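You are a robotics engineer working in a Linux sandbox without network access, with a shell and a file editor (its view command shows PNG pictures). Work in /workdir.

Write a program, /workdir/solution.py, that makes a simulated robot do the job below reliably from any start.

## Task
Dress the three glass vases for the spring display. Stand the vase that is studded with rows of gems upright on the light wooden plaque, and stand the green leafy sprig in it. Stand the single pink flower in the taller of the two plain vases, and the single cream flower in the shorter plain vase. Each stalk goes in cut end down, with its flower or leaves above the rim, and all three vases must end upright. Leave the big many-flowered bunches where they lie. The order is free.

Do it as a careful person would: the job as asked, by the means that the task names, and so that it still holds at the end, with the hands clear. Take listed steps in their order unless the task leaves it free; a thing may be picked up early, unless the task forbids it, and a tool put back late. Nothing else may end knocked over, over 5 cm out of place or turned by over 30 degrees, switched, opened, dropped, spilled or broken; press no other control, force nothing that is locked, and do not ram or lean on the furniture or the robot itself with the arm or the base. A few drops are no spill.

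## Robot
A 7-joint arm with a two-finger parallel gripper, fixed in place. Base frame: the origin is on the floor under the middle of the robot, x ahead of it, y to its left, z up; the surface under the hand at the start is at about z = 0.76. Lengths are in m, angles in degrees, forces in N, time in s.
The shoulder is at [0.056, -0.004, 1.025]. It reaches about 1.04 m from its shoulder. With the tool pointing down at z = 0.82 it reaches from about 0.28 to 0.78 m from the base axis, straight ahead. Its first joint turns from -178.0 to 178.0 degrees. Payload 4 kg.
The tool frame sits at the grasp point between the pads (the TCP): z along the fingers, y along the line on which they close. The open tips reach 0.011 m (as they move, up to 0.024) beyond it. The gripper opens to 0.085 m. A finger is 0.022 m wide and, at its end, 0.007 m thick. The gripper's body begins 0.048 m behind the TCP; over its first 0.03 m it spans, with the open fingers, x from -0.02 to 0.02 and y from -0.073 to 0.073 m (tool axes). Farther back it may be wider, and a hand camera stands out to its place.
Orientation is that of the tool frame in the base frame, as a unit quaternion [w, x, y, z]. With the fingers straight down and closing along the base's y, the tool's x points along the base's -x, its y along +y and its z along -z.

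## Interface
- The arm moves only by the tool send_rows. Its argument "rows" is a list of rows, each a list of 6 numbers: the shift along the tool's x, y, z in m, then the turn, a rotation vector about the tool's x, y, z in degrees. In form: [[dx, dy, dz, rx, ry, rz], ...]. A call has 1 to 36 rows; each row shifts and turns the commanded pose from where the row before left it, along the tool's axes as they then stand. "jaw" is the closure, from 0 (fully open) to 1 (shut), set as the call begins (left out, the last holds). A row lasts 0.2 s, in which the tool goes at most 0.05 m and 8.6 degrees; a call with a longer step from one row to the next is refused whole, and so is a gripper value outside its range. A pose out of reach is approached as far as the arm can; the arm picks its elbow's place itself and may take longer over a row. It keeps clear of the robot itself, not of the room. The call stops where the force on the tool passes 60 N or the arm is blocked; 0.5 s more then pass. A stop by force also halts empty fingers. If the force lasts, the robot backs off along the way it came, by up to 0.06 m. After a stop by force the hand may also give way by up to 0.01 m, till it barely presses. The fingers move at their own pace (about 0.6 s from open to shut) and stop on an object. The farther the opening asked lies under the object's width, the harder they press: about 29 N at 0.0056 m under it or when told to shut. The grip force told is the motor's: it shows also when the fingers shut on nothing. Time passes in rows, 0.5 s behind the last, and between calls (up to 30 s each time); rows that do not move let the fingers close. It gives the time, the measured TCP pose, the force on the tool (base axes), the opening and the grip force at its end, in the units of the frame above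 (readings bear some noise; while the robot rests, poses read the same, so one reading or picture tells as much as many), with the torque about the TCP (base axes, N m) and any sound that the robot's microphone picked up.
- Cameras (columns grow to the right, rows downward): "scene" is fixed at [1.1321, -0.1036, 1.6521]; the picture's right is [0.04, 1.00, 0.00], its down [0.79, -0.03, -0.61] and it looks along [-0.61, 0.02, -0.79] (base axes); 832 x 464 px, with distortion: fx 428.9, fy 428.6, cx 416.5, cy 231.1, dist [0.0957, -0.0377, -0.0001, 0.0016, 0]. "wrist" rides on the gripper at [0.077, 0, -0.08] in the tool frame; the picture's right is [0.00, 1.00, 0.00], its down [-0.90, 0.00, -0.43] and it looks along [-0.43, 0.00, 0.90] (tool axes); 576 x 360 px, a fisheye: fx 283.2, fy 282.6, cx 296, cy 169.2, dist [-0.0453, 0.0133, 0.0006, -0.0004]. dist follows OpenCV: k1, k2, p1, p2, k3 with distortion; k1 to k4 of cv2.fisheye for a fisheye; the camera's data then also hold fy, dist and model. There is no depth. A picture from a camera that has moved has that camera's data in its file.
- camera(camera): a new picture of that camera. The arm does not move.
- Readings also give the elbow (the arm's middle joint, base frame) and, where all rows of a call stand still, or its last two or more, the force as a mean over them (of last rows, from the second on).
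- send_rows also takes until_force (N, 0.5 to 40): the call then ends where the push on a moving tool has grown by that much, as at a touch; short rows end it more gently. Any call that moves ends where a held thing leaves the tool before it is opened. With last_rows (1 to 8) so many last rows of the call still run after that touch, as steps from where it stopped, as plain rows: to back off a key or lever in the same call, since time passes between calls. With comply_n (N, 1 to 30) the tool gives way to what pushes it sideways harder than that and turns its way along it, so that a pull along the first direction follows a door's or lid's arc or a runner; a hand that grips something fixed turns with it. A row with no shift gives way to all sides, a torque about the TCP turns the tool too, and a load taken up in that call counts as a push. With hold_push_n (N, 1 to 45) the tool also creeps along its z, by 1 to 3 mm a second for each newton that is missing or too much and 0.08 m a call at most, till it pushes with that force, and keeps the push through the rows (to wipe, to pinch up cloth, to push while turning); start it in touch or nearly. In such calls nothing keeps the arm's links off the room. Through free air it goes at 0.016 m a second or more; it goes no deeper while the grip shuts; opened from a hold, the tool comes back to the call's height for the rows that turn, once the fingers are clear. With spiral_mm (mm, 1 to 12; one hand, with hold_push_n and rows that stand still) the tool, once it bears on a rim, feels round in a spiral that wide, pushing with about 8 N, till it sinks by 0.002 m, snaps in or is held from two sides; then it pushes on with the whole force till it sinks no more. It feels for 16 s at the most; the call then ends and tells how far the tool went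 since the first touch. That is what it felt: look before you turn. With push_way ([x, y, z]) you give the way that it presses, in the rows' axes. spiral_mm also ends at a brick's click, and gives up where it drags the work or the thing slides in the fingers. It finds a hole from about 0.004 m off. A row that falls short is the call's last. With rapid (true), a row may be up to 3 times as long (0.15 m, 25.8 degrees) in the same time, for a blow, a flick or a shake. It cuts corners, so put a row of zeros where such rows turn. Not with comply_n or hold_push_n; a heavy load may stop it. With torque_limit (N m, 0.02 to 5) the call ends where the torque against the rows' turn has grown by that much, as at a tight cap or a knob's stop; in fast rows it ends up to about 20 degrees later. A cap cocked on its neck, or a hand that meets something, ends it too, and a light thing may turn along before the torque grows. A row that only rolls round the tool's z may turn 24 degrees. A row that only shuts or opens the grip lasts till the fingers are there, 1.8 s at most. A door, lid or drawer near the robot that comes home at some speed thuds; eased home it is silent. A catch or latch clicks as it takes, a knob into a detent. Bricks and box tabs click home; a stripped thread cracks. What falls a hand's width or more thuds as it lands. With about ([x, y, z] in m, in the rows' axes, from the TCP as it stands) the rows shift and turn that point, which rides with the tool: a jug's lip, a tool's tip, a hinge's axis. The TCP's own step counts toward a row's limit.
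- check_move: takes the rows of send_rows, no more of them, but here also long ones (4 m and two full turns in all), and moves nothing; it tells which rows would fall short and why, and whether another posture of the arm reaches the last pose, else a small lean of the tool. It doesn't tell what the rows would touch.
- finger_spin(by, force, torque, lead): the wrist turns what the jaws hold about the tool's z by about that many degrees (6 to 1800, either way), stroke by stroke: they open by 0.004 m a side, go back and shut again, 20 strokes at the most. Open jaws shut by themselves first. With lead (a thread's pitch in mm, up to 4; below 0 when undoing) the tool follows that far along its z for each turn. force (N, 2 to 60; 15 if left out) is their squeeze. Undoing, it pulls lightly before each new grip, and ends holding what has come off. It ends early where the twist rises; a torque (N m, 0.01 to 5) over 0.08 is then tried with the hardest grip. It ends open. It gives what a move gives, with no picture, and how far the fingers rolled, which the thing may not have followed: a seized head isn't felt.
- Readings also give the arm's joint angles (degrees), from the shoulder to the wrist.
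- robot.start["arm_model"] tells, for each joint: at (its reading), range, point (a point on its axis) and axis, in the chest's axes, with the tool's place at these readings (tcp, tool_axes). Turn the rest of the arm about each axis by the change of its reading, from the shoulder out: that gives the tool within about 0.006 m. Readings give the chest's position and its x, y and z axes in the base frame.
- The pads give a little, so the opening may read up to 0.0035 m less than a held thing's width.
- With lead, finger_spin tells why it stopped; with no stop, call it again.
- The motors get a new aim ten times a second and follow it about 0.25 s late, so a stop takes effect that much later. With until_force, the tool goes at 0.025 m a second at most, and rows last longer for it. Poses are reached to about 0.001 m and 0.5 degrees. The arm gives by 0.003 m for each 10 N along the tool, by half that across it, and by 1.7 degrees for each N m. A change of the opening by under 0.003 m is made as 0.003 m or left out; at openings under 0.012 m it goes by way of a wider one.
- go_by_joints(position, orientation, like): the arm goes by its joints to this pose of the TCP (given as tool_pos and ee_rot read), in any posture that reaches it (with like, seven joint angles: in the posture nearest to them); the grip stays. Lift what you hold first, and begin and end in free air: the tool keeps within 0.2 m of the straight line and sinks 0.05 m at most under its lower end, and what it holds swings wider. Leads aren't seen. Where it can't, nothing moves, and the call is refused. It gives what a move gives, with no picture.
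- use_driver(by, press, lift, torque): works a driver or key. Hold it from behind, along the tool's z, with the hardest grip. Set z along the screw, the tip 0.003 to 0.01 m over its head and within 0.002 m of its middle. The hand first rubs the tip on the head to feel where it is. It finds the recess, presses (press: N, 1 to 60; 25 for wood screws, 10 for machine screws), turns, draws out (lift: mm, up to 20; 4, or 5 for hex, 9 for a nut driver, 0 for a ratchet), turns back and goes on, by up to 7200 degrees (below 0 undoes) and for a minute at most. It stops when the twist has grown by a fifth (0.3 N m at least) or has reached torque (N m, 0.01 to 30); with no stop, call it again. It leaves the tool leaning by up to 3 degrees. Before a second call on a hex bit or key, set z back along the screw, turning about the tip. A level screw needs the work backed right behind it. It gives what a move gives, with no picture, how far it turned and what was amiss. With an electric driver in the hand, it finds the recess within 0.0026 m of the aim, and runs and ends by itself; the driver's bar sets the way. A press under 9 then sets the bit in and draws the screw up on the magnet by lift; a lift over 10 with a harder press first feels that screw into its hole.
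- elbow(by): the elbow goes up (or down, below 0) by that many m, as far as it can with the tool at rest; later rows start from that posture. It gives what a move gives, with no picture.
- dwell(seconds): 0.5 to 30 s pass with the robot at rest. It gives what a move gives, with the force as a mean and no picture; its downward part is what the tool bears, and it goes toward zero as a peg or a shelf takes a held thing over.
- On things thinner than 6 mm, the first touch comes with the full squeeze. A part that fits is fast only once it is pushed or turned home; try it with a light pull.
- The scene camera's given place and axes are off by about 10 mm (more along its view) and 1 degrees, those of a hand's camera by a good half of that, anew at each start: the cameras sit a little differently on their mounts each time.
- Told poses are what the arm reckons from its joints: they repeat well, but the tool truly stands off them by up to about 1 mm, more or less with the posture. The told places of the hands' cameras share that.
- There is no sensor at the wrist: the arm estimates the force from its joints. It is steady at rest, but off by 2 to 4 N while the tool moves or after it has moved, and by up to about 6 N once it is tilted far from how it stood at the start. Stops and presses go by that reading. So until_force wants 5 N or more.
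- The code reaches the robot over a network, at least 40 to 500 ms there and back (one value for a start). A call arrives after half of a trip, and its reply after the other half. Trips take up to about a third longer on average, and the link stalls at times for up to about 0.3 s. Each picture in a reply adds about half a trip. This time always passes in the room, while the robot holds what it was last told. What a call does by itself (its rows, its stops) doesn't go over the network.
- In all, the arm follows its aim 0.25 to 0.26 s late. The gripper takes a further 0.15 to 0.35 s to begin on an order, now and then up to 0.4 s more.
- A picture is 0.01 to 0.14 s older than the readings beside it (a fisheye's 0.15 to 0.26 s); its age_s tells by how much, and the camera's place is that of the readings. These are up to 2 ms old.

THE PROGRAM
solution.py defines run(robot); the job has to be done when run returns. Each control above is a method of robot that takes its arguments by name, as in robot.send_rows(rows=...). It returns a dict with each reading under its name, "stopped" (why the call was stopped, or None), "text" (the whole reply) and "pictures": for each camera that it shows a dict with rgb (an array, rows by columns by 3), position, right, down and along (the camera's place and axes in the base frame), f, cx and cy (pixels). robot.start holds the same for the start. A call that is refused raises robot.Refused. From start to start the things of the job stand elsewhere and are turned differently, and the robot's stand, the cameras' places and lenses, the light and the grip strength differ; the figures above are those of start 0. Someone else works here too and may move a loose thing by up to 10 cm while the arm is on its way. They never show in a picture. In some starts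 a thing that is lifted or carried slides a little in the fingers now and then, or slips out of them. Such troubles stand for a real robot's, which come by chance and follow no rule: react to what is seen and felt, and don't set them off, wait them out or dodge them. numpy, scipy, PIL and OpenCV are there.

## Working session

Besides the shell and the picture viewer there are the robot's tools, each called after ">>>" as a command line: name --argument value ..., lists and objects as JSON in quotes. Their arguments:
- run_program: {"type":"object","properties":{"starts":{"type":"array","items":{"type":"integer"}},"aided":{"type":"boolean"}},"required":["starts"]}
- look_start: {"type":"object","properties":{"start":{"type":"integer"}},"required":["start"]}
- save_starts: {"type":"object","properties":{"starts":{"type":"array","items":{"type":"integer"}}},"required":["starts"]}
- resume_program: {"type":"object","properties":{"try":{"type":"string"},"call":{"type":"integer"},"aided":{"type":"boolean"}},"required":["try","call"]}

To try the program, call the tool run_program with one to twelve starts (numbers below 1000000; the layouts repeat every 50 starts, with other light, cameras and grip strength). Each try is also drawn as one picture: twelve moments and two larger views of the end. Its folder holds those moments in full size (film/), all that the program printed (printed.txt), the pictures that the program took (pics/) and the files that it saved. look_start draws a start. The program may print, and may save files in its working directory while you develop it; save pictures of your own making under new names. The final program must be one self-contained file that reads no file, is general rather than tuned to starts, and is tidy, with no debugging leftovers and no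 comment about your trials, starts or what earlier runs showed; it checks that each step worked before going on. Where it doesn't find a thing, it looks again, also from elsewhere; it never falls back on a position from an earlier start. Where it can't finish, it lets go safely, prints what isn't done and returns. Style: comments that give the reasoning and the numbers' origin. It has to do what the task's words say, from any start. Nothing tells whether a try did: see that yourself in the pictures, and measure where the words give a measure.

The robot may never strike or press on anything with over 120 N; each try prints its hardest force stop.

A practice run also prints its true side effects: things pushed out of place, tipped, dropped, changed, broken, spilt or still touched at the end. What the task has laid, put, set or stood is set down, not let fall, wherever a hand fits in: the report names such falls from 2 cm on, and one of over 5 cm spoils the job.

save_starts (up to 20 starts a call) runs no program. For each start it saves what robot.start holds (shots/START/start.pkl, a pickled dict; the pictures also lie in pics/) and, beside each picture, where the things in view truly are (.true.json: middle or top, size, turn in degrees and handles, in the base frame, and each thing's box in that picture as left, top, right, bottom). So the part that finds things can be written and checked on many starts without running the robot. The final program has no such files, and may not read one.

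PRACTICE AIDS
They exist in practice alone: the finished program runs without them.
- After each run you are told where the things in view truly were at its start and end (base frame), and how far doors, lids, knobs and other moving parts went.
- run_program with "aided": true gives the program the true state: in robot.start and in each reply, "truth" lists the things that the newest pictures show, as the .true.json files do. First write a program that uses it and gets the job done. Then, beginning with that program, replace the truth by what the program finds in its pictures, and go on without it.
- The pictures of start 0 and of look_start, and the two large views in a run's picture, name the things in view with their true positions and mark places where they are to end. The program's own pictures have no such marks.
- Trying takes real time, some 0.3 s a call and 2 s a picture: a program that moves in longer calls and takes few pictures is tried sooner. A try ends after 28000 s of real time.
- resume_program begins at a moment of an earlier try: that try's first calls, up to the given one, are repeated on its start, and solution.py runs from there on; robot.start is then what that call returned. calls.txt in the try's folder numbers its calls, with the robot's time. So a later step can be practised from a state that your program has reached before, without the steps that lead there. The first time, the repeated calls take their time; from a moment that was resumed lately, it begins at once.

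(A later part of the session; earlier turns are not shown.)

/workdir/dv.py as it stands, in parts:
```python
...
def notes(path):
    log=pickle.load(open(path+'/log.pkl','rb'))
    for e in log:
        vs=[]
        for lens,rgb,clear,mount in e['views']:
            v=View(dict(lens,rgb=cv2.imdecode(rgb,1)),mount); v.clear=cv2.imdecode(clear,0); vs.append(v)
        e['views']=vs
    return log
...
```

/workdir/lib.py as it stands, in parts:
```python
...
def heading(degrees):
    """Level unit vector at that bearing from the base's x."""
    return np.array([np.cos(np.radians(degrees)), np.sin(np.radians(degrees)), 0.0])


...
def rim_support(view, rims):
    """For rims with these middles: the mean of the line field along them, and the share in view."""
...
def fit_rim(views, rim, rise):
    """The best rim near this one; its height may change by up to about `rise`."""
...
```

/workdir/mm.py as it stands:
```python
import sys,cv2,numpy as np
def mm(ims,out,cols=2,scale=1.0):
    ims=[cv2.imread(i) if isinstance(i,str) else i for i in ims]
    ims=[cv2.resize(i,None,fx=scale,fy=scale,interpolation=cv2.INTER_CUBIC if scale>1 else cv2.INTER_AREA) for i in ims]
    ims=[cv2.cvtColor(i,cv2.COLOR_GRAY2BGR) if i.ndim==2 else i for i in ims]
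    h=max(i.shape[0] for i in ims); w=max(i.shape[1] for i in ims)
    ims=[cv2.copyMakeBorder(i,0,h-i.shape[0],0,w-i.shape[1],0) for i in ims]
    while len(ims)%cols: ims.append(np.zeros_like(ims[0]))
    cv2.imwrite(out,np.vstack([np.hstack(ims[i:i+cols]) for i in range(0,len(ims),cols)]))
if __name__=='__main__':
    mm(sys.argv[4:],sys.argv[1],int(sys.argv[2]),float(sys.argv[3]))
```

View /workdir/v/a.png

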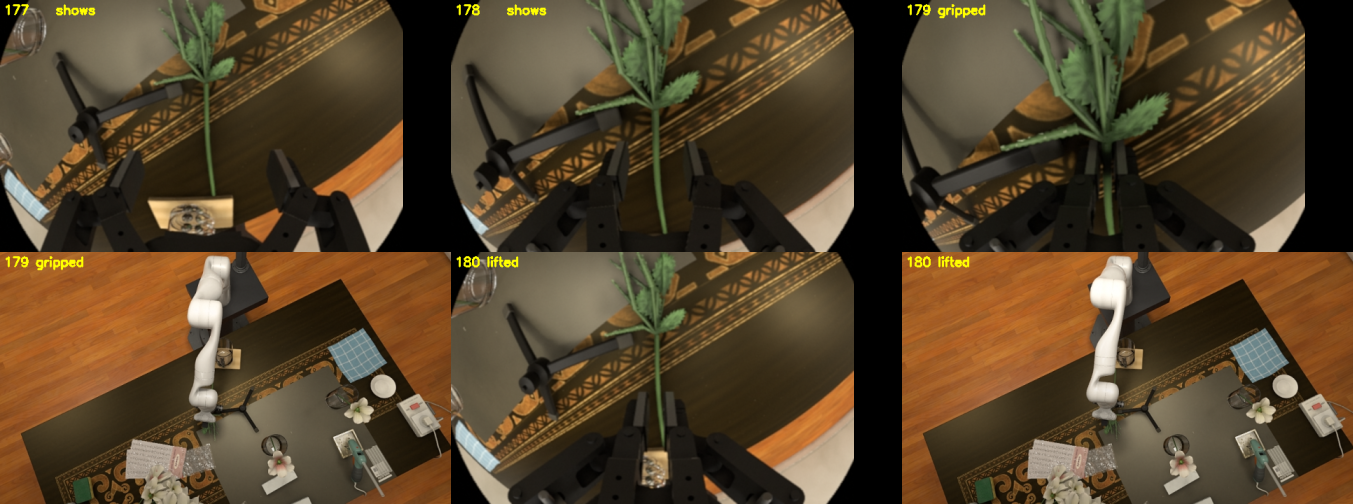

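```bash
cd /workdir; cat > t22.py <<'E'
from dv import *
rng=np.random.default_rng(0); T=[];F=[]
for path in sorted(glob.glob('runs/01[1-3]*')):
    if path.endswith('013_start3') or path.endswith('013_start19'): continue
    log=notes(path)
    for i,e in enumerate(log):
        if e['words'][0]=='rim':
            v=log[i-1]['views'][0]
            spot=[x for x in log[:i] if x['words'][0]=='spot' and x['words'][2]][-1]
            rim0=spot['extra']['rim']+spot['words'][2][0][0]; b1=spot['views'][-1]; b2=[x for x in log[:i] if x['words'][0]=='gripped'][-1]['views'][-1]
            sh=[rim_support(b,rim0[None])[1][0] for b in (b1,b2)]; before=(b1,b2)[int(sh[1]>sh[0])]
            rim=fit_rim([before,v],rim0,0).rim
            (was,s0),(now,s1)=[np.array(rim_support(x,rim[None]))[:,0] for x in (before,v)]
            T.append((sh[0],sh[1],s1,was/max(s0,.01),now/max(s1,.01)))
            for k in range(6):   # as if the vase had gone: the present picture read at another place
                d=rng.uniform(0.012,0.1)*heading(rng.uniform(0,360))
                trials=rim0+np.array(list(itertools.product(np.arange(-8,9)*0.001,np.arange(-8,9)*0.001,[0])))
                a,sa=rim_support(before,trials); b,sb=rim_support(v,trials+d); j=((a+b)/(sa+sb+0.3)).argmax()
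                if sb[j]>0.6 and sa[j]>0.6: F.append((a[j]/sa[j],b[j]/sb[j]))
T=np.array(T);F=np.array(F); np.set_printoptions(precision=2,suppress=True)
print(len(T),'share<0.6: check',(T[:,0]<0.6).mean(),'grip',(T[:,1]<0.6).mean(),'both',(T[:,:2].max(1)<0.6).mean(),'now',(T[:,2]<0.6).mean())
ok=(T[:,:2].max(1)>0.6)&(T[:,2]>0.6); print('true ratio',np.sort(T[ok,4]/T[ok,3])[:8],'was',np.sort(T[ok,3])[:5]); print('false ratio',np.percentile(F[:,1]/F[:,0],[50,90,95,99,100]))
E
python3 t22.py
```

```text
144 share<0.6: check 0.0 grip 0.0 both 0.0 now 0.0
true ratio [0.78 0.81 0.83 0.85 0.86 0.86 0.87 0.87] was [0.35 0.38 0.38 0.51 0.51]
false ratio [0.06 0.37 0.57 1.13 2.21]
```

```bash
cd /workdir && ls && wc -l parts/* && cat build.sh && cat parts/00_head.py && cat parts/60_job.py
```

```text
build.sh
dev_survey.py
dev_tail.py
dv.py
gem_set.pkl
held_set.pkl
lib.py
mm.py
mont.py
notes.txt
parts
pics
runs
shots
solution.py
start0
sumr.py
t1.py
t10.py
t11.py
t12.py
t13.py
t14.py
t15.py
t16.py
t17.py
t18.py
t19.py
t2.py
t20.py
t21.py
t22.py
t3.py
t4.py
t5.py
t6.py
t7.py
t8.py
t9.py
tab.py
v
   23 parts/00_head.py
   38 parts/10_geom.py
  160 parts/20_cam.py
  110 parts/30_vases.py
   55 parts/32_plaque.py
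  191 parts/34_stems.py
   48 parts/40_kin.py
   56 parts/45_body.py
  162 parts/50_arm.py
  478 parts/60_job.py
 1321 total
#!/bin/bash
# joins the parts; $1 = optional tail with a development run()
cd /workdir; python3 - "$@" <<'P'
import glob,sys
t='\n\n'.join(open(f).read().rstrip()+'\n' for f in sorted(glob.glob('parts/*.py')))
open('lib.py','w').write(t)
if len(sys.argv)>1:
    open('solution.py','w').write(t+('' if sys.argv[1]=='final' else '\n\n'+open(sys.argv[1]).read()))
P
import itertools
from dataclasses import dataclass

import cv2
import numpy as np
from scipy import ndimage
from scipy.optimize import least_squares, minimize
from scipy.spatial.transform import Rotation

TABLE = 0.76            # height of the table top (the robot's data)
RIM_RADIUS = 0.0405     # to the middle of the glass: the vases measure 0.084 across
PLAQUE = (0.16, 0.10, 0.014)
STALK_STEP = 0.002
GEM_PITCH = 0.021
FLOWER_STALK = 0.277
SPRIG_STALK = 0.21
VASE_FLOOR = 0.016
CLUTTER = TABLE + 0.12
HEAD_OUT = 0.077


def note(*words, **extra):
    pass
# ---------------------------------------------------------------- the job

HOME_OF = {"pink flower": "tall vase", "cream flower": "short vase", "sprig": "gem vase"}


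def stop_short(vase, p, R):
    """How far above this pose the hand has to stay for its underside to clear the rim by 6 mm."""
    back = p + HAND_BACK @ R.T - vase.rim
    return (0.006 - back[np.hypot(back[:, 0], back[:, 1]) < 0.048, 2]).max(initial=0.0)


class Job:
    def __init__(self, robot):
        self.arm = Arm(robot)
        self.scene = View(robot.start["pictures"]["scene"], self.arm.mounts["scene"])
        # The scene camera is aimed at the work, so its axis tells on which side that lies.
        self.centre = 0.55 * heading(bearing(self.scene.hit(np.array([[0.0, 0.0, 1.0]]), TABLE)[0]))
        self.vases, self.stems = {}, {}
        self.plaque, self.gem_side, self.pink_level = None, 0.0, 0.0
        self.surveys = 0
        self.held = None            # points of the stalk in the hand, tool axes
        self.picked_at = None       # the poses by which it was picked up
        self.blind = []             # hand poses in which the scene camera could not make it out
        self.way_out = []           # poses that draw it out of a vase again

    # -- looking

    def posts(self, but=None):
        """The vases, and the heads that lean out of them, as upright cylinders to keep clear of."""
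        posts = []
        for name, vase in self.vases.items():
            if name != but:
                posts.append((*vase.rim[:2], 0.045, vase.rim[2] + 0.004))
            if vase.leaning is not None:
                posts.append((*(vase.rim + HEAD_OUT * heading(vase.leaning))[:2], 0.06, vase.floor + 0.335))
        return posts

    def rise(self, z=TABLE + 0.32):
        """Straight up into free air; far out the arm has to come in as it rises."""
        arm = self.arm
        if arm.p[2] < z - 0.01:
            wrist = arm.p - 0.31 * arm.R[:, 2] - arm.kin.points[1]
            far = np.hypot(*wrist[:2]) - np.sqrt(max(0.71**2 - (wrist[2] + z - arm.p[2])**2, 0.01))
            arm.line(at_height(arm.p, z) - max(far, 0) * heading(bearing(wrist)))

    def look_round(self, target, bearings, out, up):
        """Wrist pictures of the target from about these bearings, `out` away and `up` above it.
        Where the arm can't get there, the view from the opposite side does nearly as well."""
        arm, views = self.arm, []
        floor = CLUTTER + 0.03 if self.vases else TABLE + 0.27      # over the vases while they are not known
        for side in bearings:
            for swings in ((0, -15, 15), (180, 165, 195), (-35, 35, 145, 215)):
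                options = [option for swing in swings for far in (1, 1.3)
                           for option in arm.eye_options(target, far * (out * heading(side + swing) + up * UP))]
                if arm.try_travel(arm.choose(options, self.posts(), floor, 0.03), self.posts()):
                    views.append(arm.view("wrist"))
                    break
        return views

    def look_at_vase(self, rim, sides):
        """Pictures of a vase from these bearings, counted from the robot's side of it."""
        return self.look_round(at_height(rim, TABLE + 0.1), [bearing(-rim) + side for side in sides], 0.24, 0.29)

    def survey(self):
        """Pictures of the whole work from two arcs, other ones each time. The hand is turned
        differently at each stop, which lets calibrate() tell the camera's shift from its tilt."""
        arm, shift = self.arm, (0, -12, 12)[self.surveys % 3]
        self.surveys += 1
        self.rise(TABLE + 0.42)
        views = [arm.view("scene")]
        for swing, radius, height, lean, twist in (
                (-50, 0.50, 0.42, 30, -20), (-25, 0.47, 0.45, 25, 30), (0, 0.50, 0.42, 35, -30), (25, 0.47, 0.45, 25, 30),
                (50, 0.50, 0.42, 30, -20), (40, 0.72, 0.46, 35, 15), (20, 0.76, 0.46, 40, -20), (0, 0.78, 0.48, 35, 20),
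                (-20, 0.76, 0.46, 40, -20), (-42, 0.72, 0.44, 30, 15)):
            way = min(bearing(self.centre) + swing + shift, 85)       # farther left is the mast
            pose = (at_height(radius * heading(way), TABLE + height), hand_axes(way + twist, lean))
            if arm.try_travel(arm.choose([(0.0, [pose])], self.posts(), CLUTTER), self.posts()):
                views.append(arm.view("wrist"))
        return views + [arm.view("scene")]

    def find_things(self):
        """Calibrate the cameras, and find the plaque, the three stems and the three vases."""
        views = self.survey()
        agree = calibrate(views, self.centre)
        self.plaque, _, fit = find_plaque(views, self.centre, 0.45)
        stems = [stem for stem in find_stems(views, self.centre, 0.65) if np.hypot(*stem.stalk[-1, :2]) < 0.97]
        note("found", agree, np.round(self.plaque, 3), round(fit, 2), [(s.leafy, s.length, round(s.score, 2), round(s.pink, 2)) for s in stems], views=views)
        sprigs = [stem for stem in stems if stem.leafy]
        flowers = sorted([stem for stem in stems if not stem.leafy][:2], key=lambda stem: stem.pink)
        if fit < 0.35 or not sprigs or len(flowers) < 2:
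            raise Setback("the plaque or a stem was not found")
        # The colour cast changes, so the pinker of the two is the pink one.
        self.stems = {"sprig": sprigs[0], "cream flower": flowers[0], "pink flower": flowers[1]}
        self.pink_level = (flowers[0].pink + flowers[1].pink) / 2
        self.name_vases(views)

    def name_vases(self, views):
        """Find the three vases, look at each from the side, and tell them apart."""
        found = []
        for guess in find_vases(views, self.centre, 0.55, TABLE + np.arange(0.17, 0.245, 0.008), 6):
            if len(found) == 3:
                break
            if np.hypot(*guess.rim[:2]) > 1.1:
                continue
            close = self.look_at_vase(guess.rim, (-60, 0, 60))
            if len(close) > 1:
                vase = fit_rim(close, guess.rim, 0.008)
                gems = gem_rows(close, vase)
                note("vase", np.round(vase.rim, 4), round(guess.score, 2), round(vase.score, 2), len(close), np.round(gems, 3).tolist(), views=close, rim=vase.rim)
                if vase.score > 0.35:
                    found.append((vase, *gems))
        if len(found) < 3:
            raise Setback("not all three vases were found")
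        found.sort(key=lambda entry: -entry[1])
        short, tall = sorted((entry[0] for entry in found[1:]), key=lambda vase: vase.rim[2])
        if found[0][1] < max(0.05, 2 * found[1][1]) or tall.rim[2] - short.rim[2] < 0.015:
            raise Setback("the vases could not be told apart")
        self.vases, self.gem_side = {"gem vase": found[0][0], "short vase": short, "tall vase": tall}, found[0][2]

    def spot_vase(self, name, views):
        """The vase where these pictures show it within 0.13 m of its last place, or None.
        Rims score 0.4 to 0.7, the table's pattern less; a flower may hide part of a rim."""
        vase = self.vases[name]
        others = [other.rim for other in self.vases.values() if other is not vase]
        seen = []
        for base in (TABLE, TABLE + PLAQUE[2])[:1 + (name == "gem vase")]:
            for found in find_vases(views, vase.rim, 0.13, [vase.rim[2] - vase.base + base], 3):
                # Only on the plaque can a vase stand nearer to its middle than 0.088 (half of each one's width).
                fits = name != "gem vase" or (base > TABLE) == (gap(found.rim, self.plaque) < 0.078)
                if fits and found.score > (0.24 if gap(found.rim, vase.rim) < 0.012 else 0.38) and all(gap(found.rim, o) > 0.05 for o in others):
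                    seen.append(Vase(found.rim, found.score, base, vase.leaning))
        seen.sort(key=lambda found: -found.score)
        note("spot", name, [(np.round(v.rim - vase.rim, 3).tolist(), round(v.score, 2)) for v in seen[:2]], views=views, rim=vase.rim)
        return seen[0] if seen else None

    def check_vase(self, name):
        """Look at a vase from two sides: take its place anew, and see whether a stem stands in it."""
        for sides in ((-55, 55), (-90, 0, 90)):
            views = self.look_at_vase(self.vases[name].rim, sides) + [self.arm.view("scene")]
            if name == "gem vase":
                self.spot_plaque(views)
            vase = self.spot_vase(name, views) if len(views) > 2 else None
            if vase:
                score, leaning = stalk_in(views[:-1], vase)
                vase.leaning = leaning if score > 0.42 else None
                self.vases[name] = vase
                return vase
        raise Setback(f"the {name} is not to be seen upright")

    def spot_plaque(self, views):
        plaque, _, fit = find_plaque(views, self.plaque, 0.15)
        note("plaque", np.round(plaque, 3), round(fit, 2))
        if fit > 0.35:
            self.plaque = plaque

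    def refind_stem(self, kind):
        """Look at a stem from both sides and take its place anew; if it is gone, search the table."""
        def pick_from(stems):
            return [stem for stem in stems if np.hypot(*stem.stalk[-1, :2]) < 0.97 and kind == (
                "sprig" if stem.leafy else "pink flower" if stem.pink > self.pink_level else "cream flower")]

        for searched in (False, True):
            middle, way = self.stems[kind].at(0.15)
            views = self.look_round(middle, [bearing(way) + side for side in (100, 260)], 0.11, 0.32)
            found = pick_from(find_stems(views + [self.arm.view("scene")], middle, 0.2))
            note("located", kind, [(np.round(s.stalk[[0, -1]], 3).tolist(), s.length, round(s.score, 2), round(s.pink, 2)) for s in found], views=views)
            if found:
                found.sort(key=lambda stem: gap(stem.at(0.15)[0], middle) > 0.02)
                moved, self.stems[kind] = gap(found[0].at(0.15)[0], middle), found[0]
                if moved < 0.04:
                    return found[0]
            elif not searched:
                views = self.survey()
                found = pick_from(find_stems(views, self.centre, 0.65))
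                note("searched", kind, [(np.round(s.stalk[[0, -1]], 3).tolist(), s.length, round(s.score, 2), round(s.pink, 2)) for s in found], views=views)
                if not found:
                    break
                self.stems[kind] = found[0]
        raise Setback(f"the {kind} was not found")

    # -- the gem vase

    def on_plaque(self):
        """The foot (0.076 across) is wholly on the plaque (0.1 wide) within 0.012 of its middle."""
        vase = self.vases["gem vase"]
        return vase.base > TABLE and gap(vase.rim, self.plaque) < 0.012

    def move_gem_vase(self):
        """Pinch the wall at the rim (the vase is wider than the gripper opens), carry it low, set it down."""
        arm, name = self.arm, "gem vase"
        vase = self.check_vase(name)
        if self.on_plaque():
            return
        carried = vase.rim[2] - vase.base + TABLE + PLAQUE[2] + 0.026       # room to slide in the fingers
        options = []
        for side in np.arange(0, 360, 15.0):
            if abs((side - self.gem_side + 180) % 360 - 180) > 85:
                wall, onto = RIM_RADIUS * heading(side) - 0.008 * UP, at_height(self.plaque, carried)
                options += [(0.0, [(p + wall, hand_axes(facing)) for p in (vase.rim + 0.12 * UP, vase.rim, onto, onto + 0.1 * UP)])
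                            for facing in (side + 90, side - 90)]
        arm.jaw(0.036)
        poses = arm.travel(arm.choose(options, self.posts(name), TABLE + 0.1), self.posts())
        R, wall = poses[1][1], poses[1][0] - vase.rim
        for height, speed in ((0.045, 0.15), (0.0, 0.03)):
            seen = self.spot_vase(name, arm.views())
            if not seen or gap(seen.rim, vase.rim) > 0.009:
                raise Setback("the gem vase is no longer where it was")
            arm.glide(vase.rim + wall + height * UP, R, speed, until_force=10)
        arm.jaw(0.012)
        arm.jaw(0.0)
        note("pinched", arm.width, arm.force)
        if not 0.002 < arm.width < 0.012:
            raise Setback("the fingers did not get the vase's wall")
        arm.holding = name
        try:
            arm.glide(at_height(arm.p, carried + wall[2]), R, 0.04)
            note("lifted", arm.width, arm.force, views=arm.views())
            for _ in range(3):
                arm.glide(at_height(self.plaque + wall, arm.p[2]), R, 0.08)
                self.spot_plaque(arm.views())
                if gap(self.plaque + wall, arm.p) < 0.006:
                    break
            self.set_vase_down()
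        finally:
            vase.rim = at_height(arm.p - wall, vase.rim[2])
        self.check_vase(name)
        if not self.on_plaque():
            raise Setback("the gem vase does not stand on the middle of the plaque")

    def set_vase_down(self):
        arm = self.arm
        stopped = arm.line(arm.p - 0.05 * UP, speed=0.007, until_force=7)
        note("down", bool(stopped), arm.p[2] - self.vases["gem vase"].rim[2], arm.force)
        arm.release(0.03)
        arm.glide(arm.p + 0.12 * UP, speed=0.1)

    # -- the stems

    def hold(self, held):
        """Record the stalk's place in the hand, and wrap it and its head or leaves in balls."""
        head = held[-1] + (0.06 if self.arm.holding == "sprig" else 0.03) * unit(held[-1] - held[-10])
        self.held = held
        self.arm.load = np.vstack([np.column_stack([held[::15], np.full(len(held[::15]), 0.008)]), [*head, 0.06]])

    def pick_stem(self, kind):
        arm = self.arm
        arm.jaw(0.085)
        stem = self.refind_stem(kind)
        grip, way = stem.at(stem.length - (0.02 if stem.leafy else 0.038))
        options = []
        for lean, roll in itertools.product((-25, -15, -10, -5, 0, 5, 10, 15, 20, 25), (0, -10, 10, -20, 20, -30, 30)):
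            if lean < 0 and not stem.leafy:
                continue
            R = turn(way, roll) @ hand_axes(bearing(way), lean)
            p = grip - 0.005 * R[:, 2]
            lowest = min((p + R @ [x, y, 0.024])[2] for x in (-0.011, 0.011) for y in (-0.015, 0.015))
            p = p - R[:, 2] * max(TABLE + 0.002 - lowest, 0) / -R[2, 2]
            hover = p + 0.13 * UP - max(np.hypot(*p[:2]) - 0.72, 0) * 0.5 * heading(bearing(p))
            options.append((abs(lean) / 15 + abs(roll) / 10, [(hover, R), (p - 0.045 * R[:, 2], R), (p, R)]))
        poses = arm.travel(arm.choose(options, self.posts(), TABLE - 0.02), self.posts())
        for pose in poses[1:]:
            view = arm.view("wrist")
            if not stalk_shows(view, stem):
                raise Setback(f"the {kind} is no longer where it was")
            if pose is poses[1]:
                arm.glide(*pose, jaw=0.55)
            else:
                arm.glide(*pose, 0.03, until_force=12)
        arm.jaw(0.0)
        note("gripped", arm.width, arm.force, np.round(arm.q), np.round((grip - arm.p) @ arm.R, 4), np.round(way @ arm.R, 2), views=arm.views())
        if not 0.002 < arm.width < 0.011:
            raise Setback("the fingers did not get the stalk")
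        # The pads centre the stalk and turn it into their plane.
        held = (stem.stalk - grip) @ arm.R @ turn(UP, np.degrees(np.arctan2(*(way @ arm.R)[1::-1])))
        held += (grip - arm.p) @ arm.R * [1, 0, 1]
        arm.holding, self.picked_at, self.blind = kind, poses, []
        self.hold(held)
        arm.glide(*poses[1], 0.06)
        arm.glide(*poses[0], 0.1)
        note("lifted", arm.width, views=arm.views(), held=held)
        self.rise()

    def ways_in(self, name):
        """Options for standing the held stem in a vase. Their poses: shown to the scene camera,
        cut end over the mouth, dipped into it, righted, at home, and the hand drawn back."""
        vase, held = self.vases[name], self.held
        tip, chord = held[0], unit(held[np.abs(held[:, 0]).argmin()] - held[0])
        own = np.column_stack([chord, unit(np.cross(UP, chord)), np.cross(chord, unit(np.cross(UP, chord)))])
        options = []
        for facing, (foot, rest) in itertools.product(np.arange(0, 360, 15.0), ((0.008, 0.014), (0.017, 0.025))):
            # It is set leaning away from the hand, so that it settles on the rim out of the fingers.
            ahead = heading(facing)
            stands = unit((vase.rim[2] - vase.floor) * UP + (foot + rest) * ahead)
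            side = unit(np.cross(ahead, stands))
            R = np.column_stack([stands, side, np.cross(stands, side)]) @ own.T
            home = at_height(vase.rim, vase.floor) - foot * ahead - R @ tip
            short = stop_short(vase, home, R)
            if short > 0.012:
                continue
            home = home + short * UP
            # Its head must not come to hang over another vase, or against another head.
            room = min(gap(vase.rim + HEAD_OUT * ahead, post) for post in self.posts(name))
            for roll, nearer in itertools.product((0, -20, 20, -38, 38), (0.0, 0.15)):
                # Rolled aside, the stalk shows to a camera overhead; else nearer the middle of its picture.
                tilted = turn(ahead, roll) @ R
                over = vase.rim + 0.04 * UP - tilted @ tip
                shown = over + nearer * (unit(self.centre - at_height(vase.rim, 0)) + 0.2 * UP)
                sideways = abs(unit(shown + tilted @ tip - self.scene.place) @ tilted[:, 1])
                if sideways > 0.35:
                    cost = max(0.17 - room, 0) * 60 + short * 150 + foot * 20 + abs(roll) / 80 + nearer * 20 + max(0.6 - sideways, 0) * 5
                    cost += sum(max(4 - 30 * np.linalg.norm(shown - p) - 3 * np.linalg.norm(tilted - axes), 0) for p, axes in self.blind)
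                    options.append((cost, [(shown, tilted), (over, tilted), (over - 0.055 * UP, tilted),
                                           (vase.rim - 0.03 * UP - R @ tip, R), (home, R), (home - 0.09 * ahead + 0.02 * UP, R)]))
        return options

    def show_stem(self, name):
        """Bring the held stem to where the scene camera sees its stalk; returns the poses from there on."""
        arm, head = self.arm, self.arm.load[-1:]        # the stalk itself is meant to come near the vase

        def shows(choice):
            (p, R), balls = choice[0][0], body_balls(arm.kin, choice[1], head)
            return in_sight(self.scene, p + self.held[:80:4] @ R.T, balls[0][0], balls[1]).mean() > 0.75

        choices = arm.choose(self.ways_in(name), self.posts(name), CLUTTER, load=head)
        choices = list(itertools.islice(filter(shows, choices), 8))
        if not choices:
            self.lay_stem_back()
            raise Setback(f"no way into the {name} with this grip")
        return arm.travel(choices, self.posts())

    def swivel(self, view, poses):
        """Measure the held stalk anew. Returns how far its cut end has moved (None if it can't be
        made out), and the hand poses that now put the stalk where the given ones were meant to."""
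        old = self.held
        new, score = refit_held(view, self.arm.p, self.arm.R, old)
        note("swivel", round(score, 2), np.round(new[0] - old[0], 3), np.round(self.arm.q), views=[view], held=old)
        if score < 0.3:
            return None, poses
        self.hold(new)
        undo = Rotation.align_vectors(*([[0, 1, 0], unit(held[-1] - held[0])] for held in (old, new)))[0].as_matrix()
        return float(np.linalg.norm(new[0] - old[0])), [(p + R @ (old[0] - undo @ new[0]), R @ undo) for p, R in poses]

    def vase_moved(self, name, view):
        """Whether this picture shows the place of the vase's rim, but no rim there or a clearer one
        near by. In a single picture a rim scores 0.28 and more, the table's pattern mostly under 0.22."""
        rim = self.vases[name].rim
        if rim_support(view, rim[None])[1][0] < 0.6:
            return False
        here, near = fit_rim([view], rim, 0), find_vases([view], rim, 0.11, [rim[2]], 2)[0]
        note("rim", np.round(here.rim - rim, 3), round(here.score, 2), round(near.score, 2))
        return here.score < max(0.22, near.score - 0.15)

    def aim_stem(self, name):
        """Show the held stem till its stalk and the vase are both where they are thought to be;
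        returns the poses from over the mouth on."""
        arm, faint = self.arm, False
        for _ in range(6):
            poses = self.show_stem(name)
            view = arm.view("scene")
            moved, poses = self.swivel(view, poses[1:])
            if moved is None:
                self.blind.append((arm.p, arm.R))
            elif not faint and self.vase_moved(name, view):
                before = self.vases[name].rim
                faint = gap(self.check_vase(name).rim, before) < 0.006     # this camera just can't see it
            elif moved < 0.007:
                return poses, faint
        raise Setback(f"the {arm.holding} could not be aimed at the {name}")

    def stand_stem(self, kind):
        """Lower the stem into its vase till the cut end touches the floor, and let it lean on the rim."""
        arm, name = self.arm, HOME_OF[kind]
        if arm.holding != kind:
            if self.check_vase(name).leaning is not None:
                return
            self.pick_stem(kind)
        (over, dipped, *onward), faint = self.aim_stem(name)
        vase = self.vases[name]
        arm.glide(*over, 0.08)
        self.way_out = [over]
        arm.glide(*dipped, 0.025, until_force=7)
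        view = arm.view("scene")
        moved, (righted, (home, R), (away, _)) = self.swivel(view, onward)
        short = stop_short(vase, home, R)
        onward = [(0.0, [(arm.p, arm.R), righted, (home, R), (away, R)])]
        postures = [q for _, q in arm.choose(onward, self.posts(name), CLUTTER - 0.02, 0.0, arm.load[-1:])]
        if not faint and self.vase_moved(name, view):
            raise Setback(f"the {name} is no longer where it was")
        if (moved or 0) > 0.028 or short > 0.008 or not any(np.allclose(q, arm.q, atol=10) for q in postures):
            raise Setback(f"the {kind} slid in the fingers at the vase's mouth")
        self.way_out = [righted, dipped, over]
        arm.glide(*righted, 0.06)
        arm.glide(home + 0.02 * UP, R, 0.025, until_force=8)
        stopped = arm.line(home + (short - 0.003) * UP, R, 0.007, until_force=6)
        note("home", bool(stopped), np.round(arm.p - home, 4), short, arm.force, views=arm.views())
        arm.release(0.05)
        vase.leaning = bearing(home - away)
        arm.glide(away, R, 0.06)
        self.way_out = []
        arm.line(away - 0.05 * heading(vase.leaning) + 0.16 * UP, R)
        if self.check_vase(name).leaning is None:
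            raise Setback(f"the {kind} does not stand in the {name}")

    def lay_stem_back(self):
        arm, poses = self.arm, self.picked_at
        self.rise()
        arm.travel(arm.choose([(0.0, poses[:1])], self.posts(), TABLE), self.posts())
        arm.glide(*poses[1], 0.1)
        arm.line(*poses[2], 0.025, until_force=8)
        arm.release(0.04)
        arm.glide(*poses[1])

    # -- the whole

    def let_go(self):
        """Put down whatever is held, and get the hand clear."""
        if self.arm.holding == "gem vase":
            self.set_vase_down()
        elif self.arm.holding:
            self.get_clear()
            self.lay_stem_back()
        self.get_clear()

    def get_clear(self):
        arm = self.arm
        if arm.holding == "gem vase":
            self.set_vase_down()
        elif arm.holding:
            while self.way_out:         # a sideways push of the stalk would tip the vase
                arm.line(*self.way_out[0], 0.05)
                del self.way_out[0]
        else:
            arm.jaw(max(arm.width, 0.03))
            if self.way_out:            # out from under the head
                self.way_out = []
                arm.line(arm.p - 0.08 * arm.R[:, 2] * [1, 1, 0] + 0.01 * UP, speed=0.06)
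        self.rise()

    def attempt(self, step, *arguments, tries=5):
        """Run a step till it works, getting clear before each new try."""
        for n in range(tries):
            try:
                if n:
                    self.get_clear()
                step(*arguments)
                return True
            except (Setback, self.arm.robot.Refused) as why:
                note("SETBACK", why, views=[self.arm.view("scene")])
        return False

    def empty(self):
        """The stems that do not stand in their vases, those for the farthest vase first."""
        return sorted((kind for kind, name in HOME_OF.items() if self.vases[name].leaning is None),
                      key=lambda kind: -np.hypot(*self.vases[HOME_OF[kind]].rim[:2]))

    def run(self):
        if not self.attempt(self.find_things, tries=3):
            print("Nothing is done: the things were not all found.")
            return
        for _ in range(2):
            if not self.on_plaque() and not self.attempt(self.move_gem_vase):
                self.attempt(self.let_go, tries=2)
            for kind in self.empty():
                if not self.attempt(self.stand_stem, kind):
                    self.attempt(self.let_go, tries=2)
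            for name in list(self.vases):       # later steps may have undone earlier ones
                self.attempt(self.check_vase, name, tries=2)
            if self.on_plaque() and not self.empty():
                break
        self.attempt(self.get_clear, tries=1)
        if not self.on_plaque():
            print("Not done: the gem vase is not on the plaque.")
        for kind in self.empty():
            print(f"Not done: the {kind} does not stand in the {HOME_OF[kind]}.")


def run(robot):
    Job(robot).run()
```

```bash
cd /workdir && cat parts/10_geom.py parts/20_cam.py parts/30_vases.py parts/32_plaque.py
```

```text
# ---------------------------------------------------------------- geometry

UP = np.array([0.0, 0.0, 1.0])


def unit(v):
    v = np.asarray(v, float)
    return v / np.maximum(np.linalg.norm(v, axis=-1, keepdims=True), 1e-12)


def turn(axis, degrees):
    """Rotation matrix about an axis."""
    return Rotation.from_rotvec(unit(axis) * np.radians(degrees)).as_matrix()


def heading(degrees):
    """Level unit vector at that bearing from the base's x."""
    return np.array([np.cos(np.radians(degrees)), np.sin(np.radians(degrees)), 0.0])


def bearing(v):
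    return float(np.degrees(np.arctan2(v[1], v[0])))


def gap(a, b):
    """Level distance between two points."""
    return float(np.hypot(a[0] - b[0], a[1] - b[1]))


def at_height(p, z):
    return np.array([p[0], p[1], z], float)


def hand_axes(facing, lean=0.0):
    """Tool axes with the camera's side toward the bearing `facing` and the fingers
    swung that way by `lean` from straight down (90: level, camera on top)."""
    down = np.column_stack([heading(facing), -heading(facing + 90), -UP])
    return turn(down[:, 1], lean) @ down
# ---------------------------------------------------------------- cameras

class View:
    """One picture with its lens. `mount` is a correction (shift in m, rotation vector
    in rad, camera axes) that all pictures of one camera share."""

    def __init__(self, picture, mount):
        self.rgb = np.ascontiguousarray(picture["rgb"][..., :3])
        self.lens = picture
        self.fisheye = picture.get("model") == "fisheye"
        self.told_place = np.array(picture["position"], float)
        self.told_axes = np.column_stack([picture[k] for k in ("right", "down", "along")])
        self.mount = mount
        self.cache = {}
        rows, columns = np.indices(self.rgb.shape[:2])
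        self.clear = np.full(rows.shape, 255, np.uint8)
        if self.fisheye:                               # its picture goes black 60 degrees off the axis
            self.clear[np.hypot(columns - picture["cx"], rows - picture["cy"]) > 0.98 * picture["f"]] = 0

    @property
    def place(self):
        return self.told_place + self.told_axes @ self.mount[:3]

    @property
    def axes(self):
        return self.told_axes @ Rotation.from_rotvec(self.mount[3:]).as_matrix()

    def project(self, points):
        """Pixels of base-frame points; -1 for those the lens cannot see."""
        c = (np.asarray(points, float) - self.place) @ self.axes
        x, y, z = c[..., 0], c[..., 1], c[..., 2]
        k = list(self.lens.get("dist", [])) + [0.0] * 5
        if self.fisheye:
            r = np.maximum(np.hypot(x, y), 1e-9)
            t = np.arctan2(r, z)
            s = t * (1 + t**2 * (k[0] + t**2 * (k[1] + t**2 * (k[2] + t**2 * k[3])))) / r
            u, v, seen = x * s, y * s, t < 1.4
        else:
            x, y = x / np.maximum(z, 1e-6), y / np.maximum(z, 1e-6)
            seen = (z > 0) & (x * x + y * y < 1.6)     # beyond, the polynomial folds back
            x, y = np.where(seen, x, 0), np.where(seen, y, 0)
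            r2 = x * x + y * y
            s = 1 + r2 * (k[0] + r2 * (k[1] + r2 * k[4]))
            u = x * s + 2 * k[2] * x * y + k[3] * (r2 + 2 * x * x)
            v = y * s + k[2] * (r2 + 2 * y * y) + 2 * k[3] * x * y
        f = self.lens["f"]
        px = np.stack([u * f + self.lens["cx"], v * self.lens.get("fy", f) + self.lens["cy"]], -1)
        return np.where(seen[..., None], px, -1.0)

    def camera_rays(self, pixels):
        """Unit rays through the pixels, in the camera's axes."""
        f = self.lens["f"]
        K = np.array([[f, 0, self.lens["cx"]], [0, self.lens.get("fy", f), self.lens["cy"]], [0, 0, 1]])
        px = np.asarray(pixels, float).reshape(-1, 1, 2)
        undistort = cv2.fisheye.undistortPoints if self.fisheye else cv2.undistortPoints
        flat = undistort(px, K, np.array(self.lens.get("dist", [0.0] * 4), float)).reshape(-1, 2)
        return unit(np.column_stack([flat, np.ones(len(flat))]))

    def hit(self, rays, z):
        """Where rays (camera axes) meet the level z."""
        d, o = rays @ self.axes.T, self.place
        return o + d * ((z - o[2]) / np.minimum(d[:, 2], -1e-3))[:, None]

    def sample(self, image, points):
        """An image of this view read off at base-frame points (a 2-D array of them)."""
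        px = self.project(points).astype(np.float32)
        return cv2.remap(image, px[..., 0], px[..., 1], cv2.INTER_LINEAR)

    def sees(self, points):
        """Whether points lie in the picture and are not behind the robot."""
        return self.sample(self.clear, points) > 254

    def hide(self, points):
        """Mark the outline of these points as blocked by the robot."""
        px = self.project(points)
        px = px[(px != -1).any(1)]
        if len(px) > 2:
            cv2.fillConvexPoly(self.clear, cv2.convexHull(np.clip(px, -4000, 4000).astype(np.int32)), 0)


class Grid:
    """Square raster over the table; rows run along x, columns along y."""

    def __init__(self, centre, half, step):
        self.step, self.n = step, 2 * int(round(half / step)) + 1
        self.corner = np.asarray(centre, float)[:2] - step * (self.n // 2)

    def place(self, cells, z):
        xy = self.corner + self.step * np.asarray(cells, float)
        return np.concatenate([xy, np.broadcast_to(z, xy.shape[:-1])[..., None]], -1)

    def cells(self, points):
        return (np.asarray(points)[..., :2] - self.corner) / self.step

    def level(self, z):
        return self.place(np.stack(np.indices((self.n, self.n)), -1), z)


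def matches(first, second, grid, reach):
    """Cells that show the same spot in two top-down pictures, by patch correlation."""
    (a, a_ok, corners), (b, b_ok, _) = first, second
    half, found = 10, []
    far = half + reach
    for i, j in corners:
        if min(i, j) < far or max(i, j) >= grid.n - far or not b_ok[i, j]:
            continue
        score = cv2.matchTemplate(b[i - far:i + far + 1, j - far:j + far + 1],
                                  a[i - half:i + half + 1, j - half:j + half + 1], cv2.TM_CCOEFF_NORMED)
        u, v = np.unravel_index(score.argmax(), score.shape)
        if score[u, v] < 0.75 or min(u, v) == 0 or max(u, v) == 2 * reach:
            continue
        fine = [0.5 * (lo - hi) / min(lo + hi - 2 * score[u, v], -1e-6) for lo, hi in
                ((score[u - 1, v], score[u + 1, v]), (score[u, v - 1], score[u, v + 1]))]
        found.append([i, j, i + u - reach + fine[0], j + v - reach + fine[1]])
    return np.array(found).reshape(-1, 2, 2)


def calibrate(views, centre):
    """Correct both cameras' mounts in place, so that the flat pattern on the table falls
    on the same spots from all views. The hand's known moves fix the frame. Returns the
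    number of spots that agree, for the wrist and for the scene camera."""
    grid = Grid(centre, 0.75, 0.0025)
    level = grid.level(TABLE)
    mounts = [next(v.mount for v in views if v.fisheye == kind) for kind in (True, False)]
    spread = np.array([0.006] * 3 + [0.011] * 3 + [0.012] * 3 + [0.018] * 3)   # the told errors
    agree = [0, 0]
    for wrist_reach, scene_reach in ((10, 26), (4, 8), (3, 3)):
        flats = []
        for view in views:
            grey = np.log(view.sample(cv2.cvtColor(view.rgb, cv2.COLOR_RGB2GRAY), level) + np.float32(25))
            grey = cv2.GaussianBlur(grey, (0, 0), 0.8)
            steep = unit(view.place - level)[..., 2] > 0.55
            ok = cv2.erode((view.sees(level) & steep).astype(np.uint8), np.ones((23, 23), np.uint8))
            corners = cv2.goodFeaturesToTrack(grey, 160, 0.02, 12, mask=ok, blockSize=9)
            flats.append((grey, ok, [] if corners is None else corners[:, 0, ::-1].astype(int)))
        pairs = []
        for a, b in itertools.combinations(range(len(views)), 2):
            if not (views[a].fisheye or views[b].fisheye):
                continue
            reach = wrist_reach if views[a].fisheye and views[b].fisheye else scene_reach
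            cells = matches(flats[a], flats[b], grid, reach)
            if len(cells):
                pairs.append([(views[k], views[k].camera_rays(views[k].project(grid.place(cells[:, n], TABLE))))
                              for n, k in enumerate((a, b))])
        if not pairs:
            break

        def misses(x):
            mounts[0][:], mounts[1][:] = x[:6], x[6:]
            return [(va.hit(ra, TABLE) - vb.hit(rb, TABLE))[:, :2] for (va, ra), (vb, rb) in pairs]

        x = np.concatenate(mounts)
        for scale in (0.02, 0.006, 0.002, 0.001):   # ever stricter: raised things and the floor drop out
            if scale <= scene_reach * grid.step:
                x = least_squares(lambda x: np.append(np.vstack(misses(x)), 0.001 * x / spread), x,
                                  loss="cauchy", f_scale=scale, x_scale=spread, max_nfev=12).x
        agree = [0, 0]
        for ((va, _), (vb, _)), miss in zip(pairs, misses(x)):
            agree[not (va.fisheye and vb.fisheye)] += int((np.linalg.norm(miss, axis=1) < 0.002).sum())
    return agree
# ---------------------------------------------------------------- finding the vases

@dataclass
class Vase:
    rim: np.ndarray         # middle of the rim
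    score: float            # how clearly the rim showed, 0 to 1
    base: float = TABLE     # height of what it stands on
    leaning: float = None   # bearing toward which its stem leans; None while it is empty

    @property
    def floor(self):
        return self.base + VASE_FLOOR


def line_field(view):
    """Thin lines in a picture, light or dark (clear glass shows either way): per pixel
    their strength, capped at 1, times cos and sin of twice the angle of their normal."""
    if "lines" not in view.cache:
        grey = np.log(view.rgb.astype(np.float32) + 30)
        yy, xx, xy = (ndimage.gaussian_filter(grey, (1.2, 1.2, 0), order=(*o, 0)) for o in ((2, 0), (0, 2), (1, 1)))
        field = (np.sign(xx + yy) * np.stack([xx - yy, 2 * xy])).mean(3).transpose(1, 2, 0)
        size = np.linalg.norm(field, axis=2, keepdims=True)
        grain = np.percentile(size[view.clear > 0], 30)
        field = field / np.sqrt(size**2 + (4 * grain)**2)
        view.cache["lines"] = np.ascontiguousarray(field * (view.clear[..., None] > 0), np.float32)
    return view.cache["lines"]


RING = RIM_RADIUS * np.array([heading(angle) for angle in np.arange(0, 360, 7.5)])


def rim_support(view, rims):
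    """For rims with these middles: the mean of the line field along them, and the share in view."""
    px = view.project(rims[:, None] + RING).astype(np.float32)
    along = unit(np.roll(px, -1, 1) - np.roll(px, 1, 1))
    field = cv2.remap(line_field(view), px[..., 0], px[..., 1], cv2.INTER_LINEAR)
    seen = cv2.remap(view.clear, px[..., 0], px[..., 1], cv2.INTER_LINEAR) > 254
    fit = field[..., 0] * (along[..., 1]**2 - along[..., 0]**2) - field[..., 1] * 2 * along[..., 0] * along[..., 1]
    steep = np.clip(4 * (unit(view.place - rims)[:, 2] - 0.3), 0, 1)     # seen edge-on, a rim tells little
    return steep * (fit * seen).mean(1), steep * seen.mean(1)


def rim_score(views, rims):
    support, share = np.array([rim_support(view, rims) for view in views]).transpose(1, 0, 2)
    return support.sum(0) / (share.sum(0) + 0.15 * len(views))    # a glimpse in one view of many counts less


def rim_votes(views, grid, z):
    """rim_score for a whole raster at one height, roughly, as a convolution."""
    level = grid.level(z)
    k = int(RIM_RADIUS / grid.step) + 3
    i, j = np.mgrid[-k:k + 1, -k:k + 1] * grid.step
    ring = np.exp(-0.5 * ((np.hypot(i, j) - RIM_RADIUS) / (0.5 * grid.step))**2)
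    ring /= ring.sum()
    total, share = np.zeros(level.shape[:2], complex), np.zeros(level.shape[:2])
    for view in views:
        px = view.project(level).astype(np.float32)
        field = cv2.remap(line_field(view), px[..., 0], px[..., 1], cv2.INTER_LINEAR)
        field = field[..., 0] + 1j * field[..., 1]
        normal = np.sqrt(field)
        on_table = [d[..., 0] * normal.real + d[..., 1] * normal.imag for d in np.gradient(px, axis=(0, 1))]
        weight = np.clip(4 * (unit(view.place - level)[..., 2] - 0.3), 0, 1)
        total += weight * np.abs(field) * np.exp(2j * np.arctan2(on_table[1], on_table[0]))
        share += weight * (cv2.remap(view.clear, px[..., 0], px[..., 1], cv2.INTER_LINEAR) > 254)
    twice = 2 * np.arctan2(j, i)
    votes = cv2.filter2D(total.real.copy(), -1, ring * np.cos(twice)) + cv2.filter2D(total.imag.copy(), -1, ring * np.sin(twice))
    return votes / (cv2.filter2D(share, -1, ring) + 0.15 * len(views))


def fit_rim(views, rim, rise):
    """The best rim near this one; its height may change by up to about `rise`."""
    for step in (0.002, 0.001, 0.0005):
        lifts = np.arange(-4, 5) * rise / 6 * step / 0.002 if rise else [0]
        trials = rim + np.array(list(itertools.product(np.arange(-3, 4) * step, np.arange(-3, 4) * step, lifts)))
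        scores = rim_score(views, trials)
        rim = trials[scores.argmax()]
    return Vase(rim, float(scores.max()))


def find_vases(views, centre, half, heights, count):
    """The clearest rims within `half` of the centre, best first. Only at its true height
    does a rim fall on one circle from all views, which sets it off from the table's pattern."""
    grid = Grid(centre, half + RIM_RADIUS, 0.0025)
    votes = np.array([rim_votes(views, grid, z) for z in heights])
    best, level = votes.max(0), grid.level(0.0)
    rise = 0.012 if len(heights) > 1 else 0
    vases = []
    for _ in range(count):
        i, j = np.unravel_index(best.argmax(), best.shape)
        vases.append(fit_rim(views, at_height(level[i, j], heights[votes[:, i, j].argmax()]), rise))
        best[np.linalg.norm(level - level[i, j], axis=2) < 2 * RIM_RADIUS] = -1
    return sorted(vases, key=lambda vase: -vase.score)


def gem_rows(views, vase):
    """How strongly the wall repeats itself from one row of gems to the next (gems 0.1 and more,
    plain glass under 0.03), and the bearing of the studded side."""
    angle, z = np.meshgrid(np.arange(0, 360, 3.0), np.arange(0.018, 0.113, 0.001))
    out = np.stack([np.cos(np.radians(angle)), np.sin(np.radians(angle)), 0 * z], -1)
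    wall = at_height(vase.rim, TABLE) + out * (0.040 + 0.027 * z)[..., None] + z[..., None] * UP   # it flares a little
    pitch, total, weights = round(GEM_PITCH / 0.001), 0, 0.3
    for view in views:
        grey = np.log(view.sample(cv2.cvtColor(view.rgb, cv2.COLOR_RGB2GRAY), wall) + np.float32(30))
        ripple = grey - ndimage.gaussian_filter1d(grey, pitch / 3, axis=0)
        ripple /= np.sqrt(ndimage.uniform_filter1d(ripple**2, pitch, axis=0) + 0.01**2)
        repeats = np.mean([(ripple[lag:] * ripple[:-lag]).mean(0) for lag in (pitch, 2 * pitch)], 0)
        weight = view.sees(wall).all(0) * (unit(view.place - wall) * out).sum(-1).mean(0)**2    # face on counts most
        total, weights = total + weight * repeats, weights + weight
    side = ndimage.uniform_filter1d(total / weights, 40, mode="wrap")     # the gems cover a third of the round
    return float(side.max()), float(angle[0, side.argmax()])
# ---------------------------------------------------------------- finding the plaque

def blend(views, image_of, points):
    """Mean over the views of an image made from each, at these points; near and steep views count most."""
    total, weights = 0, 0
    for view in views:
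        ray = view.place - points
        distance = np.linalg.norm(ray, axis=-1)
        weight = view.sees(points) * view.lens["f"] * np.maximum(ray[..., 2], 0) / distance**2
        total, weights = total + weight * view.sample(image_of(view), points), weights + weight
    return (total / (weights + 20)).astype(np.float32)      # a usual view weighs about 400


def cached(make):
    """Keeps the image that is made from a view with that view."""
    def image_of(view):
        if make not in view.cache:
            view.cache[make] = make(view).astype(np.float32)
        return view.cache[make]
    return image_of


def log_colours(view):
    return np.log(cv2.GaussianBlur(view.rgb.astype(np.float32), (0, 0), 0.7) + 15).transpose(2, 0, 1)


def ramp(x, low, high):
    return np.clip((x - low) / (high - low), 0, 1)


@cached
def wood(view):
    """Light wood: bright and yellowish. The floor and the cloth's gold are redder, the marble is white."""
    r, g, b = log_colours(view)
    return ramp(g, np.log(105), np.log(140)) * ramp(g - r, -0.34, -0.24) * ramp(g - b, 0.05, 0.16)


def find_plaque(views, centre, half):
    """Middle and bearing of the best plaque-sized patch of light wood, and how well it fits (0 to 1)."""
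    angles, result = np.arange(0, 180, 6.0), None
    for step in (0.005, 0.0015):
        grid = Grid(centre, half + 0.11, step)
        flat = blend(views, wood, grid.level(TABLE + PLAQUE[2]))
        k = int(0.11 / step)
        offsets = np.stack([*np.mgrid[-k:k + 1, -k:k + 1] * step, np.zeros((2 * k + 1,) * 2)], -1)
        fits = []
        for angle in angles:
            beyond = np.maximum(np.abs(offsets @ heading(angle)) - PLAQUE[0] / 2,
                                np.abs(offsets @ heading(angle + 90)) - PLAQUE[1] / 2)
            inside, around = beyond < 0, (beyond >= 0) & (beyond < 0.015)
            fits.append(cv2.filter2D(flat, -1, inside / inside.sum() - around / around.sum())[k:-k, k:-k])
        a, i, j = np.unravel_index(np.argmax(fits), np.shape(fits))
        result = grid.place([i + k, j + k], TABLE + PLAQUE[2]), float(angles[a]), float(fits[a][i, j])
        centre, half, angles = result[0], 0.01, result[1] + np.arange(-6, 7, 2.0)
    return result
```

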